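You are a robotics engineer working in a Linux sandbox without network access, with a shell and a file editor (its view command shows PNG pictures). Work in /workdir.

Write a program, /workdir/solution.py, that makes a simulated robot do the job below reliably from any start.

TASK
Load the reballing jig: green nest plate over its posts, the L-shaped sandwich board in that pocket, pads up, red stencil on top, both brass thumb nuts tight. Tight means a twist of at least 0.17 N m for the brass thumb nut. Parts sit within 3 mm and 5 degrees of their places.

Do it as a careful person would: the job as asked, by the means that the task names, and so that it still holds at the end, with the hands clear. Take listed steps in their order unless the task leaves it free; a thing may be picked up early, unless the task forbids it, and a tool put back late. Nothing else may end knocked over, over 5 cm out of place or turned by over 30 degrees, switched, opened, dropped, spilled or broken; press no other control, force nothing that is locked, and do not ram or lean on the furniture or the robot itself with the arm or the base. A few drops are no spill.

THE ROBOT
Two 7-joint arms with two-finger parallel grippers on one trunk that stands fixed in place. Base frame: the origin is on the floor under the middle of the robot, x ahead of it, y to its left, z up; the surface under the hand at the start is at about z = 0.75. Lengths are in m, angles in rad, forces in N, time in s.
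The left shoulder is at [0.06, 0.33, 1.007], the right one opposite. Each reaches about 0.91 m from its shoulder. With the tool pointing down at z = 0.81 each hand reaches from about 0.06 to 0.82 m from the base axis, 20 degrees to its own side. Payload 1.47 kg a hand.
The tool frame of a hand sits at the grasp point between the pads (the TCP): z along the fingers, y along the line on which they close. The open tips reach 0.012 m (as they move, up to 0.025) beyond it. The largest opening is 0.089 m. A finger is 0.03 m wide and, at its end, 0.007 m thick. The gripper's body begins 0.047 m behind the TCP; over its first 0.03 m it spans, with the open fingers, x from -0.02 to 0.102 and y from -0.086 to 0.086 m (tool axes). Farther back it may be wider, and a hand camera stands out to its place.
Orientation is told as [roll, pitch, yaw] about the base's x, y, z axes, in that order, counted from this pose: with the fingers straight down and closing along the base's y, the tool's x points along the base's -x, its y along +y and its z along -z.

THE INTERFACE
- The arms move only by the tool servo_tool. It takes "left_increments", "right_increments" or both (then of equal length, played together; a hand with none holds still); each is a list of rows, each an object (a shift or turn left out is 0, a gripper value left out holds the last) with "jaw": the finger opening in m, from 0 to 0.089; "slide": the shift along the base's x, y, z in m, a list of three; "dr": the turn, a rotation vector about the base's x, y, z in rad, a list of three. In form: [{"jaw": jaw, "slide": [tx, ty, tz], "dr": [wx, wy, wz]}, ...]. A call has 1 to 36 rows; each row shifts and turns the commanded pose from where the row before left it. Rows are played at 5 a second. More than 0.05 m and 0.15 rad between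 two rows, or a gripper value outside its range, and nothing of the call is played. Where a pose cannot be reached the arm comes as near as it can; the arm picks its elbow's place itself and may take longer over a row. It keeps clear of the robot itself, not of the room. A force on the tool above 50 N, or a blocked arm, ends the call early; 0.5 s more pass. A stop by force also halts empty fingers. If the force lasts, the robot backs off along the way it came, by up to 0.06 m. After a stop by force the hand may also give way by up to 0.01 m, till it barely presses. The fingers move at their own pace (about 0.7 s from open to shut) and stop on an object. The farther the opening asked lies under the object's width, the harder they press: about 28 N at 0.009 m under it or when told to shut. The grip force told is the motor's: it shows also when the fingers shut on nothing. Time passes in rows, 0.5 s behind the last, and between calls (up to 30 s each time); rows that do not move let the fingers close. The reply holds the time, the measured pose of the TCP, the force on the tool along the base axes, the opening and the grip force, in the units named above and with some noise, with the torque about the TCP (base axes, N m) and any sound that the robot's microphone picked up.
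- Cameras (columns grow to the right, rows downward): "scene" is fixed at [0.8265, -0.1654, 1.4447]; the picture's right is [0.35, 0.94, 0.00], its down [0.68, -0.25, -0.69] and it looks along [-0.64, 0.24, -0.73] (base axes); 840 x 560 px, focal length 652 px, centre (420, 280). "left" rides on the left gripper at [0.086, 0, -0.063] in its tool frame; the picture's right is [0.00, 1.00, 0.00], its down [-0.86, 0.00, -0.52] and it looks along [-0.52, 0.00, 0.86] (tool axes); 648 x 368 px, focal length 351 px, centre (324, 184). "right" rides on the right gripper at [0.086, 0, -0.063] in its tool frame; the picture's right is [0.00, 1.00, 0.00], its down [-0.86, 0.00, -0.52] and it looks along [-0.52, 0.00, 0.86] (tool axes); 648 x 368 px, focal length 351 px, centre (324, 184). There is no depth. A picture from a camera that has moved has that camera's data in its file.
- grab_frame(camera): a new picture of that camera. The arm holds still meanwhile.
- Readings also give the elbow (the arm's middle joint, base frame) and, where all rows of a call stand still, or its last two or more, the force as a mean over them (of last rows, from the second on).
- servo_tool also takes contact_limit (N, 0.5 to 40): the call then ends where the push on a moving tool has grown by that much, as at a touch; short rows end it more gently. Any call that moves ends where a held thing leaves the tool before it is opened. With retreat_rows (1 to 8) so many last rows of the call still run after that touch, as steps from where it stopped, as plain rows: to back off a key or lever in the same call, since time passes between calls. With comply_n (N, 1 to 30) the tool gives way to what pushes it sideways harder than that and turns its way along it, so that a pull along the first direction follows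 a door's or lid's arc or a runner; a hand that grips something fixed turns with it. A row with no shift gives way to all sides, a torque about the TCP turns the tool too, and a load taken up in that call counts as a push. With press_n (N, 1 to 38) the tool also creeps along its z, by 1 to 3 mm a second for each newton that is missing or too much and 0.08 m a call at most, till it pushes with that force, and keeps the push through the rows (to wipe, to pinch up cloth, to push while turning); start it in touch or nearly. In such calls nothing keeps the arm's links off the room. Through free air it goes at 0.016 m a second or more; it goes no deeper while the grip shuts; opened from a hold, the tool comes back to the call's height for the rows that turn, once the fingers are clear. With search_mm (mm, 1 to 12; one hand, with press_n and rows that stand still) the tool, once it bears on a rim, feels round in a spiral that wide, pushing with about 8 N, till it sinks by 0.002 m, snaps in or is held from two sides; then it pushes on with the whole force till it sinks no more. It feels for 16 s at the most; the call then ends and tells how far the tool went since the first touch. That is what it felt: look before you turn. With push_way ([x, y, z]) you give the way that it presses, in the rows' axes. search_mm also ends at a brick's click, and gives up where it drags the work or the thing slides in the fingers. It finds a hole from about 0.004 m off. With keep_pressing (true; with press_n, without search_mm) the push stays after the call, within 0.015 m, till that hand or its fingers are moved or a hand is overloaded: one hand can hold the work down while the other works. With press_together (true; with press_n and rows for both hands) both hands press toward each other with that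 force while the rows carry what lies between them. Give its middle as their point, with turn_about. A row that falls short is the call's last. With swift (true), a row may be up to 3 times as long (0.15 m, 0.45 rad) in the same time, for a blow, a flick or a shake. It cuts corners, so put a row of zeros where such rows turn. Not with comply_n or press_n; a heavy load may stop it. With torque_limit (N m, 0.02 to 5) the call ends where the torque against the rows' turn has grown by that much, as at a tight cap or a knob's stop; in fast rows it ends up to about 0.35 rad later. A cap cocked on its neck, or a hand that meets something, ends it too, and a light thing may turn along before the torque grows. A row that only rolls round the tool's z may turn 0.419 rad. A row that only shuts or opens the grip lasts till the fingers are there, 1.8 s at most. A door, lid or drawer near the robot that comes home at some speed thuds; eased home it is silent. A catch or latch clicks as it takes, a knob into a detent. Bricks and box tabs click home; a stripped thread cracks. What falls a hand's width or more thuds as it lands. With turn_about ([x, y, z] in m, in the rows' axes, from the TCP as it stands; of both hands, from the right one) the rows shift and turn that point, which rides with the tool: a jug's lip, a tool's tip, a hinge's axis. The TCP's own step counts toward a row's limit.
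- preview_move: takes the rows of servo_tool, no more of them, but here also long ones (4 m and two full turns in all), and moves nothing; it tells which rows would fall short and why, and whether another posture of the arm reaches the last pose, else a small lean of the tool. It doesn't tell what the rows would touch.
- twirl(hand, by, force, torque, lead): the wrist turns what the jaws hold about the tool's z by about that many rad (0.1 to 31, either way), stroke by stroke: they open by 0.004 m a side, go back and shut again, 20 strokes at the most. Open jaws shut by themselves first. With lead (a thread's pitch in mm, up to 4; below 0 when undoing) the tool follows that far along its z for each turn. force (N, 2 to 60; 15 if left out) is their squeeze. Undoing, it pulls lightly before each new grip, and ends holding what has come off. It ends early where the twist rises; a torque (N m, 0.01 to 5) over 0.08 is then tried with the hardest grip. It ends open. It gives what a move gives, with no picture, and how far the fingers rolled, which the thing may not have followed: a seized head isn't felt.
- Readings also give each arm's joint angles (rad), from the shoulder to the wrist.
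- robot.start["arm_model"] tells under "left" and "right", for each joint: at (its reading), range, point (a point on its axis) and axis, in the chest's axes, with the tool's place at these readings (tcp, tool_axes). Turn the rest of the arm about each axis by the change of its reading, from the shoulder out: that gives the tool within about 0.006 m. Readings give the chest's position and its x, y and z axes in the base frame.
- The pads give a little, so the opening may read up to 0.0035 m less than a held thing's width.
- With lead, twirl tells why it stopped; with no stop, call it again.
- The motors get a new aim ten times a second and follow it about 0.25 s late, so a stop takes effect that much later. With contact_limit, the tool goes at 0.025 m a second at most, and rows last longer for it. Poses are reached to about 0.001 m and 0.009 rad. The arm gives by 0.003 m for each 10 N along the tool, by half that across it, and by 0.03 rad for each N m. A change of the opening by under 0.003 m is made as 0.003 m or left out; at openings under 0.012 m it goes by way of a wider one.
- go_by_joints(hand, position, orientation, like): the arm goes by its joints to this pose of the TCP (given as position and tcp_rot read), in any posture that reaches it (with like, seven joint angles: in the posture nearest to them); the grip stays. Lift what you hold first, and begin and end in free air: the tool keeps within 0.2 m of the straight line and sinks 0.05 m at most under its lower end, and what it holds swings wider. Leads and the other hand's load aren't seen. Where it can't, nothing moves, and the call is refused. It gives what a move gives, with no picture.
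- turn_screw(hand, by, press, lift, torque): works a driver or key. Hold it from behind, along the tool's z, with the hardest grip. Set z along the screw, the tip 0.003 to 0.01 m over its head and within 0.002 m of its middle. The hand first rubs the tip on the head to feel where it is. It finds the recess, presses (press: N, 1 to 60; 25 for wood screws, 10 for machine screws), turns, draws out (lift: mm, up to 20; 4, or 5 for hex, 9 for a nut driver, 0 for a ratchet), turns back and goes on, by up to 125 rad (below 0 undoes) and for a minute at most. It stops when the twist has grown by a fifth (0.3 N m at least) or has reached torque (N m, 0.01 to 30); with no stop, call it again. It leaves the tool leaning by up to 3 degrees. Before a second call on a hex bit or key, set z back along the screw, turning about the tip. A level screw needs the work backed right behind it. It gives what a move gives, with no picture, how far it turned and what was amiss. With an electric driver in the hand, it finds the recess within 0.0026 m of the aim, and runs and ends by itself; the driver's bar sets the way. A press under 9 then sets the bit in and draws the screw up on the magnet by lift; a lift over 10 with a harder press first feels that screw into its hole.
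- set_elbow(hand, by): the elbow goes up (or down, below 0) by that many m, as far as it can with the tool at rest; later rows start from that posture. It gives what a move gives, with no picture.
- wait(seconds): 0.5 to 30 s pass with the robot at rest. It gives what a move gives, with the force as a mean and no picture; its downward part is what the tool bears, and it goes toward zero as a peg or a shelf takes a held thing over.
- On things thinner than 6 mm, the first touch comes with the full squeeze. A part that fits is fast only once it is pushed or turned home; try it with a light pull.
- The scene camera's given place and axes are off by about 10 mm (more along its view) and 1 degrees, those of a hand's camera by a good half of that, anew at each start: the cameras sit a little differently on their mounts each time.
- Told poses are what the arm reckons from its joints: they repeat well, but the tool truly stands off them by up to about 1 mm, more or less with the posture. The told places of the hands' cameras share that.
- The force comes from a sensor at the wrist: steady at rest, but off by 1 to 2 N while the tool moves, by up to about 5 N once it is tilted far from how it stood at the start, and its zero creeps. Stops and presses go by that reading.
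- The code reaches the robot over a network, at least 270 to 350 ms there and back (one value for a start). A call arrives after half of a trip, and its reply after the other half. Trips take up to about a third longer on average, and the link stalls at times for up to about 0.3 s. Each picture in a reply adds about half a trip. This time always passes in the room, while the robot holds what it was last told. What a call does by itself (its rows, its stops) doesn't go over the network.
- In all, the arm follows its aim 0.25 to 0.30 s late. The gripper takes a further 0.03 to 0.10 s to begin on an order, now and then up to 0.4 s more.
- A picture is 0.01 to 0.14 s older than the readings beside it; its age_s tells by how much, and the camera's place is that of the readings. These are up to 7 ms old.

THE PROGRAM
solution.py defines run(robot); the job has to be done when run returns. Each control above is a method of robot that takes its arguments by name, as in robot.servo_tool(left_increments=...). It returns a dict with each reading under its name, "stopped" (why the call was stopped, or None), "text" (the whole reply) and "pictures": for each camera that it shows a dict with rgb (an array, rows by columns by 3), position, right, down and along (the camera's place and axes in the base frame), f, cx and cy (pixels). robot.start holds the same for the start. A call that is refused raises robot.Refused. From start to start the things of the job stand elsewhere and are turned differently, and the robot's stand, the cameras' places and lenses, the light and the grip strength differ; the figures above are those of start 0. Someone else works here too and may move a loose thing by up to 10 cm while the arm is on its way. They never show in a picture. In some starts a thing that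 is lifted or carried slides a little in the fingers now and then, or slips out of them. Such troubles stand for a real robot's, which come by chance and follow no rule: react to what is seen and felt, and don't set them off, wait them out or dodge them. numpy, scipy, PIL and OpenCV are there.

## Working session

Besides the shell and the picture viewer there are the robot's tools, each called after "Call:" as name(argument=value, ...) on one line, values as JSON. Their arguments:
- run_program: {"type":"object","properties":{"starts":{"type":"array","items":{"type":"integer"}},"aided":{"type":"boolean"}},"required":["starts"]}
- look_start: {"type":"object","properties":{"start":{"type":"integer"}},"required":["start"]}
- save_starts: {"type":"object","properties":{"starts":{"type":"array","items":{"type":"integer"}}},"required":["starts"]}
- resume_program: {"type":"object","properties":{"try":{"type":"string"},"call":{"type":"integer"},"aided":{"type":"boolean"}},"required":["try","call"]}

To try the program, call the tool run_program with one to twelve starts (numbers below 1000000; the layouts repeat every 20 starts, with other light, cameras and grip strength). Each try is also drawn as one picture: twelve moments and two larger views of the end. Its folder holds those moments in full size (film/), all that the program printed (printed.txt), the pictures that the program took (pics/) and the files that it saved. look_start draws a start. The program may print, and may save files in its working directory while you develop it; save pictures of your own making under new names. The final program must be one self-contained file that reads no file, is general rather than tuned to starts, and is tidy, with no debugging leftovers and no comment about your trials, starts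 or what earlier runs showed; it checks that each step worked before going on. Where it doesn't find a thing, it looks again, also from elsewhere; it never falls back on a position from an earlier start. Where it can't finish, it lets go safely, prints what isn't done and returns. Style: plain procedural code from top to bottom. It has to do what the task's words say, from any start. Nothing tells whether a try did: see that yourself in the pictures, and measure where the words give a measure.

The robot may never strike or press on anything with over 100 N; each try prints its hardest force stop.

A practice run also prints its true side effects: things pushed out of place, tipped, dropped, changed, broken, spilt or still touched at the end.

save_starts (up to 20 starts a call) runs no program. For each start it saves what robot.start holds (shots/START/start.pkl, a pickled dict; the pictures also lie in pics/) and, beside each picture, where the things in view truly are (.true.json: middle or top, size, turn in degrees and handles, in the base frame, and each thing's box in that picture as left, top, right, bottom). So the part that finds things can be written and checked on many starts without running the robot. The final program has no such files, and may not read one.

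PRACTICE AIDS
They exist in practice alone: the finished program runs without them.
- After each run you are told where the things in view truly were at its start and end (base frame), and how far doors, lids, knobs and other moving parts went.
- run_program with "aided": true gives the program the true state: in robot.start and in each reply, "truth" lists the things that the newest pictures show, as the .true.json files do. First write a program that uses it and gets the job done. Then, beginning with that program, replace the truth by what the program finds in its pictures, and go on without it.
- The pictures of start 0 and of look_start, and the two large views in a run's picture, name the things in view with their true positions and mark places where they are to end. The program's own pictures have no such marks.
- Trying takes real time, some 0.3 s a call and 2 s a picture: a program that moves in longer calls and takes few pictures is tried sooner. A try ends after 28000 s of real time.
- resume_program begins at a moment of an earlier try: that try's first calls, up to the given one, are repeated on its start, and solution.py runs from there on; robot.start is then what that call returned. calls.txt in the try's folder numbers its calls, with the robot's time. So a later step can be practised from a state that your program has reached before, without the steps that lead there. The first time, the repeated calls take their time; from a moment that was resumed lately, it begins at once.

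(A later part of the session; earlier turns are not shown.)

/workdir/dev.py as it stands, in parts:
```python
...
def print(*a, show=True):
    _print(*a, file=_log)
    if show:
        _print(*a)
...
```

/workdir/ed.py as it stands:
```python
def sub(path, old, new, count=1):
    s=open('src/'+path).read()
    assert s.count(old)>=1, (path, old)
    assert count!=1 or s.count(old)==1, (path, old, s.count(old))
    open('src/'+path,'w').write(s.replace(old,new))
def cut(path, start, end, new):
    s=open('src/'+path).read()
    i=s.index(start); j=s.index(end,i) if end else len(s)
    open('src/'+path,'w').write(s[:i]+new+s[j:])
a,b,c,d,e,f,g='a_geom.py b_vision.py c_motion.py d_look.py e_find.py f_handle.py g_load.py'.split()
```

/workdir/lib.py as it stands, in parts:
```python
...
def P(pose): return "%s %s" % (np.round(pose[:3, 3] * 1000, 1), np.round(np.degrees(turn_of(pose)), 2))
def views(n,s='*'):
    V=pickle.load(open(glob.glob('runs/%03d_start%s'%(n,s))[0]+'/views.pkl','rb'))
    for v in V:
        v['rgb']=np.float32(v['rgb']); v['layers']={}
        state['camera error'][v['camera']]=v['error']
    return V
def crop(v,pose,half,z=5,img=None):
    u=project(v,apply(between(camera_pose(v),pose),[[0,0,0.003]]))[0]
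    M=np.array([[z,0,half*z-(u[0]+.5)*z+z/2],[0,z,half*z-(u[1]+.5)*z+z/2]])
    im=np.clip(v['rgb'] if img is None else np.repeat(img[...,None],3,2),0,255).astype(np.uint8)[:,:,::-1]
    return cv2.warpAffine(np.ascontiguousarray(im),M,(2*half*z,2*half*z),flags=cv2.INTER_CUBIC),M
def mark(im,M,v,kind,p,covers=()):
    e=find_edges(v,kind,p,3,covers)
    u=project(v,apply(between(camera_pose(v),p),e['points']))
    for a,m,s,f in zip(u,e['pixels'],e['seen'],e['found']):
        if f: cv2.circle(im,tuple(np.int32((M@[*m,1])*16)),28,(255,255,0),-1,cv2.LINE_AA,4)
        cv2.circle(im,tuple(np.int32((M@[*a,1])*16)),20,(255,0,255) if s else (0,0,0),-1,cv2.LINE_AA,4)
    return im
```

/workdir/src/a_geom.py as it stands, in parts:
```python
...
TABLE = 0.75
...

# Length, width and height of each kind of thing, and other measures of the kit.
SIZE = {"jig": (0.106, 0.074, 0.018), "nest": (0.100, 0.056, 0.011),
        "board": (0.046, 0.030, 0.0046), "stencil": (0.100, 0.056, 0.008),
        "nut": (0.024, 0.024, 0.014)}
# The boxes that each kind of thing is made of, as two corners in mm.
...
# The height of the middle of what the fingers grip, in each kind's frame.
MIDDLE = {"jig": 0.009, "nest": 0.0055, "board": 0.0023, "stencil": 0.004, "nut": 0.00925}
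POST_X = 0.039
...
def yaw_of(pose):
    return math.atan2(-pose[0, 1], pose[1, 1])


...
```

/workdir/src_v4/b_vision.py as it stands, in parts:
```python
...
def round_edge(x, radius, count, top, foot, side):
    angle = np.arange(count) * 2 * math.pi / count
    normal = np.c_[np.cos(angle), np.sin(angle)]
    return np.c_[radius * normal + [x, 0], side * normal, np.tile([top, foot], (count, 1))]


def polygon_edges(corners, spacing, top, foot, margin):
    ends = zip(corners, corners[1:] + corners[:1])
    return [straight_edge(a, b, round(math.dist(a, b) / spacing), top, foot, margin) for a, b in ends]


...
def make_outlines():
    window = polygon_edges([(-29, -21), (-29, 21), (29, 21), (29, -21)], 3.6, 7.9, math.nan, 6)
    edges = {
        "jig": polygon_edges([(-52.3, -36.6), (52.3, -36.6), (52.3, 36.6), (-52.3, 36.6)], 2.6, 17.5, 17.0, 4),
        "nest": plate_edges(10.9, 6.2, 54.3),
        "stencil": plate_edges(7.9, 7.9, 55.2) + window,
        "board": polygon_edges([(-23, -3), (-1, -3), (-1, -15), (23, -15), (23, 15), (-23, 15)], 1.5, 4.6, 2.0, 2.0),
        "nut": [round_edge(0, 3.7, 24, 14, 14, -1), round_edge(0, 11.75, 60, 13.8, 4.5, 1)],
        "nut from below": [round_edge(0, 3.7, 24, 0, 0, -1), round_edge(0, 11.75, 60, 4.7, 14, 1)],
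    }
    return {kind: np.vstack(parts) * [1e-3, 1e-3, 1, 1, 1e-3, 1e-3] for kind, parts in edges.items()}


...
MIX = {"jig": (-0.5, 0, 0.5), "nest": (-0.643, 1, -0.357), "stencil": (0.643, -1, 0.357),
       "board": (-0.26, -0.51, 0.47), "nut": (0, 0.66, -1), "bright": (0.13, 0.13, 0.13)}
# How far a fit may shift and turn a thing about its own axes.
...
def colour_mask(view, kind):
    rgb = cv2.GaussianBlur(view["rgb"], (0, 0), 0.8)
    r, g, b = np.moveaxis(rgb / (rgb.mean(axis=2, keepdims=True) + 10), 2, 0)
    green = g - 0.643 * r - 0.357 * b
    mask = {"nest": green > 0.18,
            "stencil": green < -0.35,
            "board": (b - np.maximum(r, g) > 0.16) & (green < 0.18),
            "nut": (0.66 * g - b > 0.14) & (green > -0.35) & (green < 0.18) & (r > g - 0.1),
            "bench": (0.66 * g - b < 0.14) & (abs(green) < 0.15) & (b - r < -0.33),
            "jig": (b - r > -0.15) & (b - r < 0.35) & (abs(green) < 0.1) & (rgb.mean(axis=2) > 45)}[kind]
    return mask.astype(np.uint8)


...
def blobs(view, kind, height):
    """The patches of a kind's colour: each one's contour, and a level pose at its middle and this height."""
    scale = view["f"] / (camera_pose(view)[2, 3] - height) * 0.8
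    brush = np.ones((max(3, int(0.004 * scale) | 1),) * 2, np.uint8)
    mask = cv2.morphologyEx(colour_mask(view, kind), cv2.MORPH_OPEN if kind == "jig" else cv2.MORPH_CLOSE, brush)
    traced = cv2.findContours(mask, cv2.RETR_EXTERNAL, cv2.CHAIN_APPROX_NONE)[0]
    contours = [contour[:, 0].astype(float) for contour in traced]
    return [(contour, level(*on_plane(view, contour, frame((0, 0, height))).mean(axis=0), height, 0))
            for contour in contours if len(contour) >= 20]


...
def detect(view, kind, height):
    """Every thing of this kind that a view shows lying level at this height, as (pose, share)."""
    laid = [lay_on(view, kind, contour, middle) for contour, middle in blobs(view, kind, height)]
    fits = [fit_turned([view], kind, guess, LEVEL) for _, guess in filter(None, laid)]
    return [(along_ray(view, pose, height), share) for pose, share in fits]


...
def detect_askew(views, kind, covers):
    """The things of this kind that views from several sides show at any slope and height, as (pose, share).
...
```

View /workdir/v/a.png

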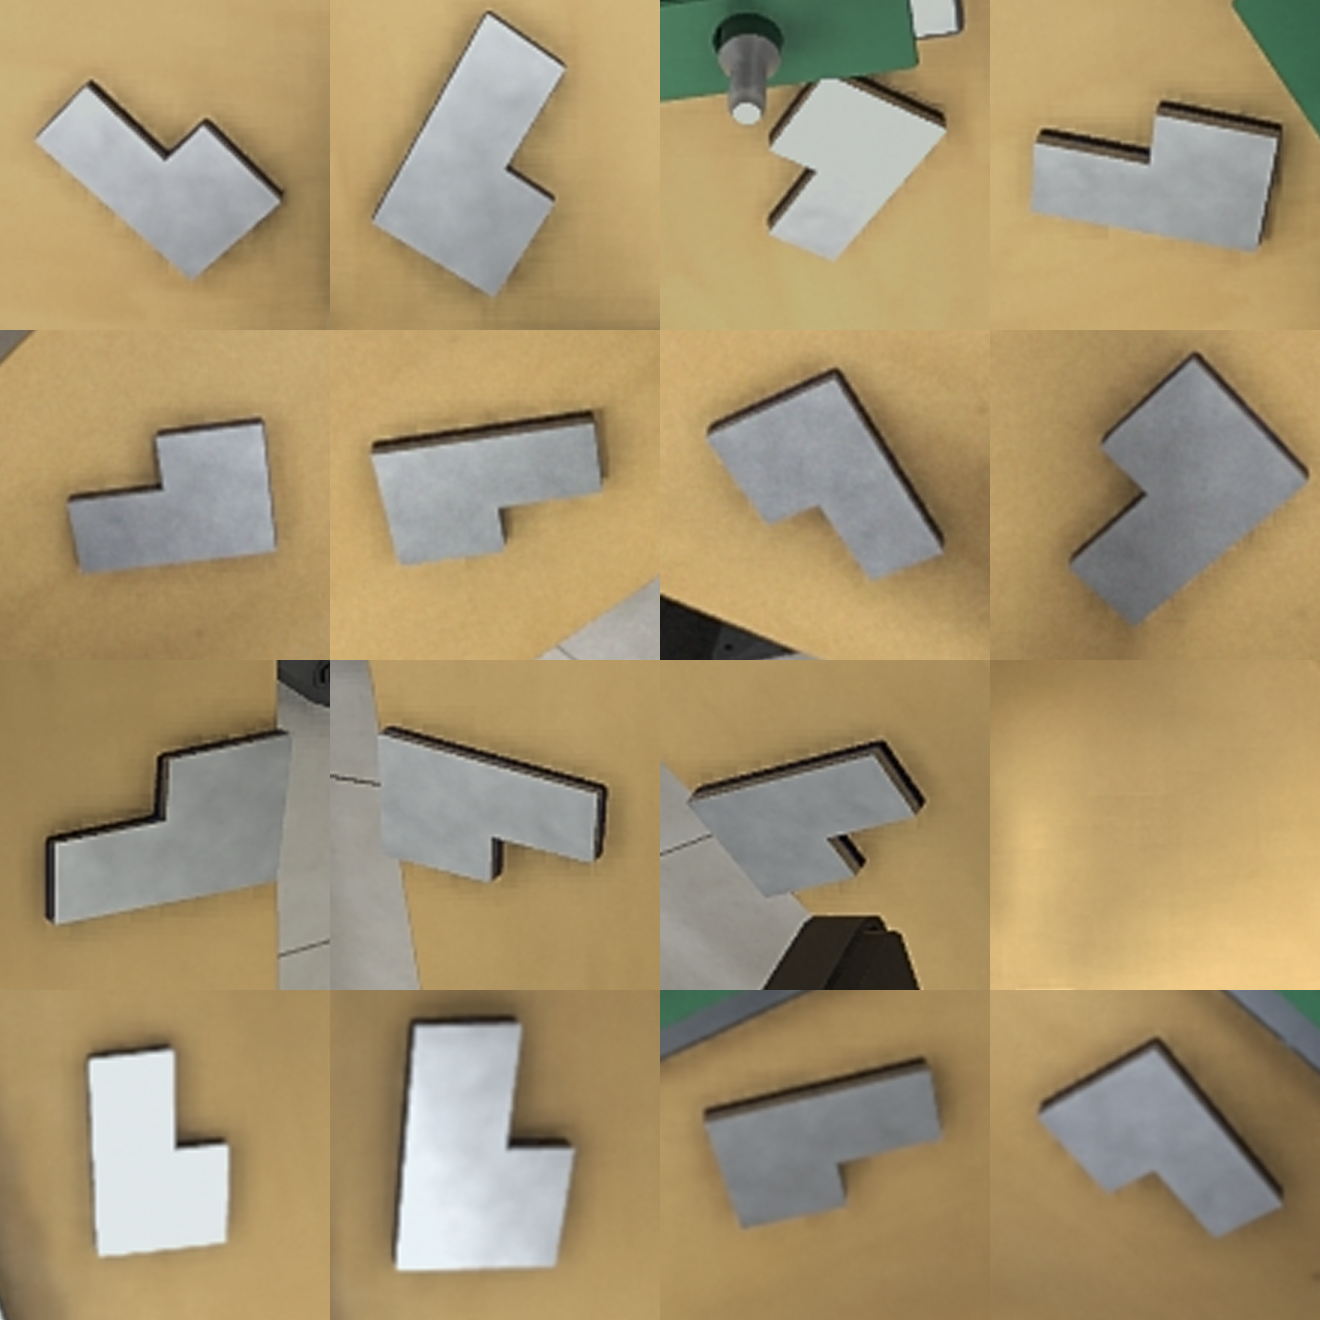

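```bash
cd /workdir && rm -rf src_v5 && cp -r src src_v5 && cat > /tmp/e4.py <<'EOF'
exec(open('ed.py').read())
sub(a,'''# Length, width and height of each kind of thing, and other measures of the kit.
SIZE = {"jig": (0.106, 0.074, 0.018), "nest": (0.100, 0.056, 0.011),
        "board": (0.046, 0.030, 0.0046), "stencil": (0.100, 0.056, 0.008),
        "nut": (0.024, 0.024, 0.014)}''','''# Length, width and height of each kind of thing. The shield is what an upturned board shows.
SIZE = {"jig": (0.106, 0.074, 0.018), "nest": (0.100, 0.056, 0.011), "stencil": (0.100, 0.056, 0.008),
        "board": (0.046, 0.030, 0.0046), "shield": (0.046, 0.030, 0.0046), "nut": (0.024, 0.024, 0.014)}''')
sub(a,'''"board": 0.0023, "stencil"''','''"board": 0.0023, "shield": 0.0023, "stencil"''')
sub(b,'''        "nut": [round_edge(0, 3.7, 24, 14, 14, -1)''','''        "shield": polygon_edges([(-23, -15), (23, -15), (23, 15), (-1, 15), (-1, 3), (-23, 3)], 1.5, 4.6, 4.6, 2.0),
        "nut": [round_edge(0, 3.7, 24, 14, 14, -1)''')
sub(b,'''"nut": (0, 0.66, -1), "bright"''','''"shield": (-0.35, 0, 0.7), "nut": (0, 0.66, -1), "bright"''')
sub(b,'''    mask = {"nest": green > 0.18,''','''    grey = (b - r > -0.15) & (b - r < 0.35) & (abs(green) < 0.1) & (rgb.mean(axis=2) > 45)
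    mask = {"nest": green > 0.18,''')
sub(b,'''            "jig": (b - r > -0.15) & (b - r < 0.35) & (abs(green) < 0.1) & (rgb.mean(axis=2) > 45)}[kind]''','''            "jig": grey, "shield": grey}[kind]''')
sub(b,'''    mask = cv2.morphologyEx(colour_mask(view, kind), cv2.MORPH_OPEN if kind == "jig" else cv2.MORPH_CLOSE, brush)
''','''    cleaning = cv2.MORPH_OPEN if kind in ("jig", "shield") else cv2.MORPH_CLOSE
    mask = cv2.morphologyEx(colour_mask(view, kind), cleaning, brush)
''')
EOF
python /tmp/e4.py; cat > t30.py <<'EOF'
exec(open('lib.py').read())
import time,sys
ims=[]
for s,xy,t0 in ((1059,(.669,.095),230),(1105,(.555,-.004),0),(1125,(.534,.002),300),(1145,(.593,-.001),300)):
    V=views(38,s); 
    k=[i for i,v in enumerate(V) if v['camera']=='scene'][2]
    print('==',s,xy,len(V),k)
    for v in V[k-6:k+9]:
        print(v['camera'][0],end=' ')
        for p,sh in detect(v,'shield',TABLE):
            if sh>0.4: print('[%.1f %.1f %.1f %.2f]'%(*(p[:2,3]*1000),math.degrees(yaw_of(p)),sh),end=' ')
            if math.dist(p[:2,3],xy)<0.01 and v is V[k-5]: ims.append(mark(*crop(v,p,60,4),v,'shield',p))
        print('|',end=' ')
    print()
    for j in (k-6,k-3):
        t=time.time(); f=detect_askew(V[j:j+3],'shield',[]); print('  askew',[(P(p),round(sh,2)) for p,sh in f],'%.1fs'%(time.time()-t))
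cv2.imwrite('v/a.png',np.hstack(ims))
EOF
timeout 550 python t30.py
```

```text
== 1059 (0.669, 0.095) 55 40
l [668.1 95.7 -129.6 1.00] | l [667.9 96.1 -129.7 1.00] | l [668.1 96.0 -129.6 1.00] | l [668.2 95.4 -129.6 1.00] | l [668.1 95.9 -129.6 1.00] | l [668.3 96.2 -129.6 1.00] | s [980.7 160.7 -90.8 0.60] [648.7 -218.9 174.2 0.50] [666.4 103.8 -129.3 1.00] | l [668.4 95.7 -129.6 1.00] | l [657.0 -225.6 -6.0 0.79] [668.0 95.5 -129.4 1.00] | l [668.6 95.3 -129.6 1.00] | l [668.2 95.2 -129.5 1.00] | r [646.3 -219.9 173.9 0.52] | r [655.3 -228.9 -6.4 0.74] [487.0 -243.3 -179.3 0.42] | l [785.9 452.3 151.5 0.57] [969.7 235.9 -94.0 0.63] [668.3 95.7 -129.6 1.00] | l [668.3 95.2 -129.6 1.00] [985.8 139.2 -87.7 0.96] | 
  askew [('[668.3  95.7 750.3] [   0.89   -1.63 -129.6 ]', np.float64(1.0)), ('[800.6  23.  792. ] [ -75.41  -45.63 -149.16]', np.float64(0.07))] 1.0s
  askew [('[668.4  95.7 750.6] [   1.16   -0.6  -129.78]', np.float64(1.0)), ('[650.2   0.1 773.2] [ 34.63 -46.28 -76.97]', np.float64(0.45))] 1.4s
== 1105 (0.555, -0.004) 65 50
r [663.5 -126.4 175.5 0.50] [556.6 -4.3 56.0 1.00] | r [556.1 -4.3 56.0 1.00] [661.7 -125.3 175.0 0.51] | r [555.9 -3.8 56.0 1.00] | r [662.7 -131.3 172.7 0.64] [556.3 -4.0 55.9 1.00] | r [662.0 -125.3 175.0 0.50] [556.4 -4.2 55.9 1.00] | r [556.0 -4.1 56.0 1.00] [653.6 -131.1 85.1 0.53] | s [662.1 -125.6 175.4 0.65] [554.0 -6.0 56.3 1.00] | l [810.0 299.2 -55.7 0.68] [556.2 -4.9 55.9 1.00] [671.7 -125.3 175.2 0.70] | l [672.6 -132.3 -5.2 0.53] [555.9 -4.9 56.0 1.00] | l | l [662.1 -128.4 175.1 0.90] [556.7 -4.4 56.1 1.00] | r [556.4 -3.9 55.9 1.00] [661.7 -124.8 174.8 0.51] | r [662.6 -123.5 175.5 0.77] | l | l [661.7 -127.8 175.3 0.80] [556.7 -4.7 56.2 1.00] | 
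  askew [('[ 662.9 -122.7  757.3] [ -9.65  18.53 177.81]', np.float64(0.51)), ('[556.5  -4.1 750.4] [-0.7  -1.72 55.69]', np.float64(1.0)), ('[ 662.9 -122.6  757.4] [-10.06  18.42 177.93]', np.float64(0.51))] 1.6s
  askew [('[ 663.2 -123.5  757.1] [  18.86  -25.66 -176.17]', np.float64(0.58)), ('[556.2  -4.  750. ] [ 0.34 -0.84 55.74]', np.float64(1.0)), ('[ 669.4 -121.6  766.2] [ 16.15  77.65 155.42]', np.float64(0.56)), ('[ 653.7 -129.9  751. ] [  2.67   2.82 -94.03]', np.float64(0.57))] 2.2s
== 1125 (0.534, 0.002) 58 43
l [500.3 -102.1 90.1 0.70] [671.3 -128.7 -4.5 0.69] | l [662.5 -123.8 175.1 0.81] | l [534.3 3.8 174.1 0.98] | l [671.3 -130.7 -5.1 0.53] | l [671.7 -130.4 -4.9 0.53] | l | s [910.7 -266.2 -113.1 0.86] [666.6 -140.1 174.1 0.50] | l [534.0 3.1 174.3 1.00] [670.3 -133.7 -4.9 0.50] | l [671.3 -131.0 -5.8 0.54] | l | l [661.0 -126.9 174.2 0.88] | r [659.7 -124.9 174.9 0.50] | r [856.0 -342.5 117.6 0.53] [660.6 -124.1 175.3 0.75] | l [790.9 457.3 -0.4 0.75] [820.6 422.9 90.1 0.46] [965.3 241.8 59.7 0.54] | l [660.3 -127.9 174.7 0.80] | 
  askew [('[ 665.3 -121.5  755.3] [ -2.18   3.38 176.02]', np.float64(0.49)), ('[648.1  -3.3 774.4] [ 44.   -45.66 -79.75]', np.float64(0.4)), ('[790.2  47.3 806.2] [ -9.16 -22.1  -69.57]', np.float64(0.47)), ('[ 664.6 -122.2  758. ] [ 12.07  19.47 170.35]', np.float64(0.5))] 1.8s
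  askew [('[ 660.  -133.8  750.7] [  2.63  52.5  169.77]', np.float64(0.66)), ('[ 660.2 -130.4  757. ] [  0.08  95.65 150.26]', np.float64(0.62)), ('[642.6  -1.9 762.4] [-55.42 -38.09  86.14]', np.float64(0.34)), ('[698.2   4.8 775.3] [53.09 40.65 84.69]', np.float64(0.35))] 1.6s
== 1145 (0.593, -0.001) 64 42
l [662.7 -128.1 175.2 0.62] [594.1 -2.4 77.5 1.00] | l [594.2 -2.3 77.6 1.00] [655.5 -133.1 85.3 0.71] | l [594.4 -2.2 77.7 1.00] | l [661.8 -127.9 175.1 0.50] [594.2 -2.5 77.6 1.00] | l [662.3 -127.4 175.5 0.50] [594.1 -2.6 77.5 1.00] | l [594.1 -2.0 77.7 1.00] | s [593.6 -0.2 77.6 0.98] [662.8 -127.4 175.2 0.69] [860.6 -339.8 -84.5 0.49] [-62.4 5.4 72.6 0.66] | r | r [857.1 -342.1 -60.7 0.42] | r [856.0 -343.2 119.9 0.59] [859.5 -497.9 -178.2 0.62] | r [856.0 -349.8 -176.6 0.44] | r | r [673.4 -131.3 -5.8 0.83] [857.5 -500.6 -178.7 0.64] | s [593.5 -0.3 77.5 0.98] [662.8 -127.4 175.3 0.70] [861.0 -345.3 80.7 0.45] [-61.9 5.4 70.4 0.64] | l [594.5 -2.2 77.7 1.00] [671.7 -135.5 -5.3 0.50] | 
  askew [('[686.5 -58.7 811. ] [  1.57 -17.54 172.15]', np.float64(0.22)), ('[594.4  -2.4 750.2] [-0.97 -0.41 77.82]', np.float64(1.0))] 1.3s
  askew [('[ 662.  -131.5  753.7] [  14.76  -40.78 -173.89]', np.float64(0.59)), ('[594.3  -2.3 750.5] [-0.64 -0.86 77.59]', np.float64(1.0)), ('[ 662.4 -128.9  752.7] [  11.13  -19.39 -177.87]', np.float64(0.57)), ('[647.6  -3.8 780. ] [ 52.9  -54.03 -76.83]', np.float64(0.43))] 2.1s
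```

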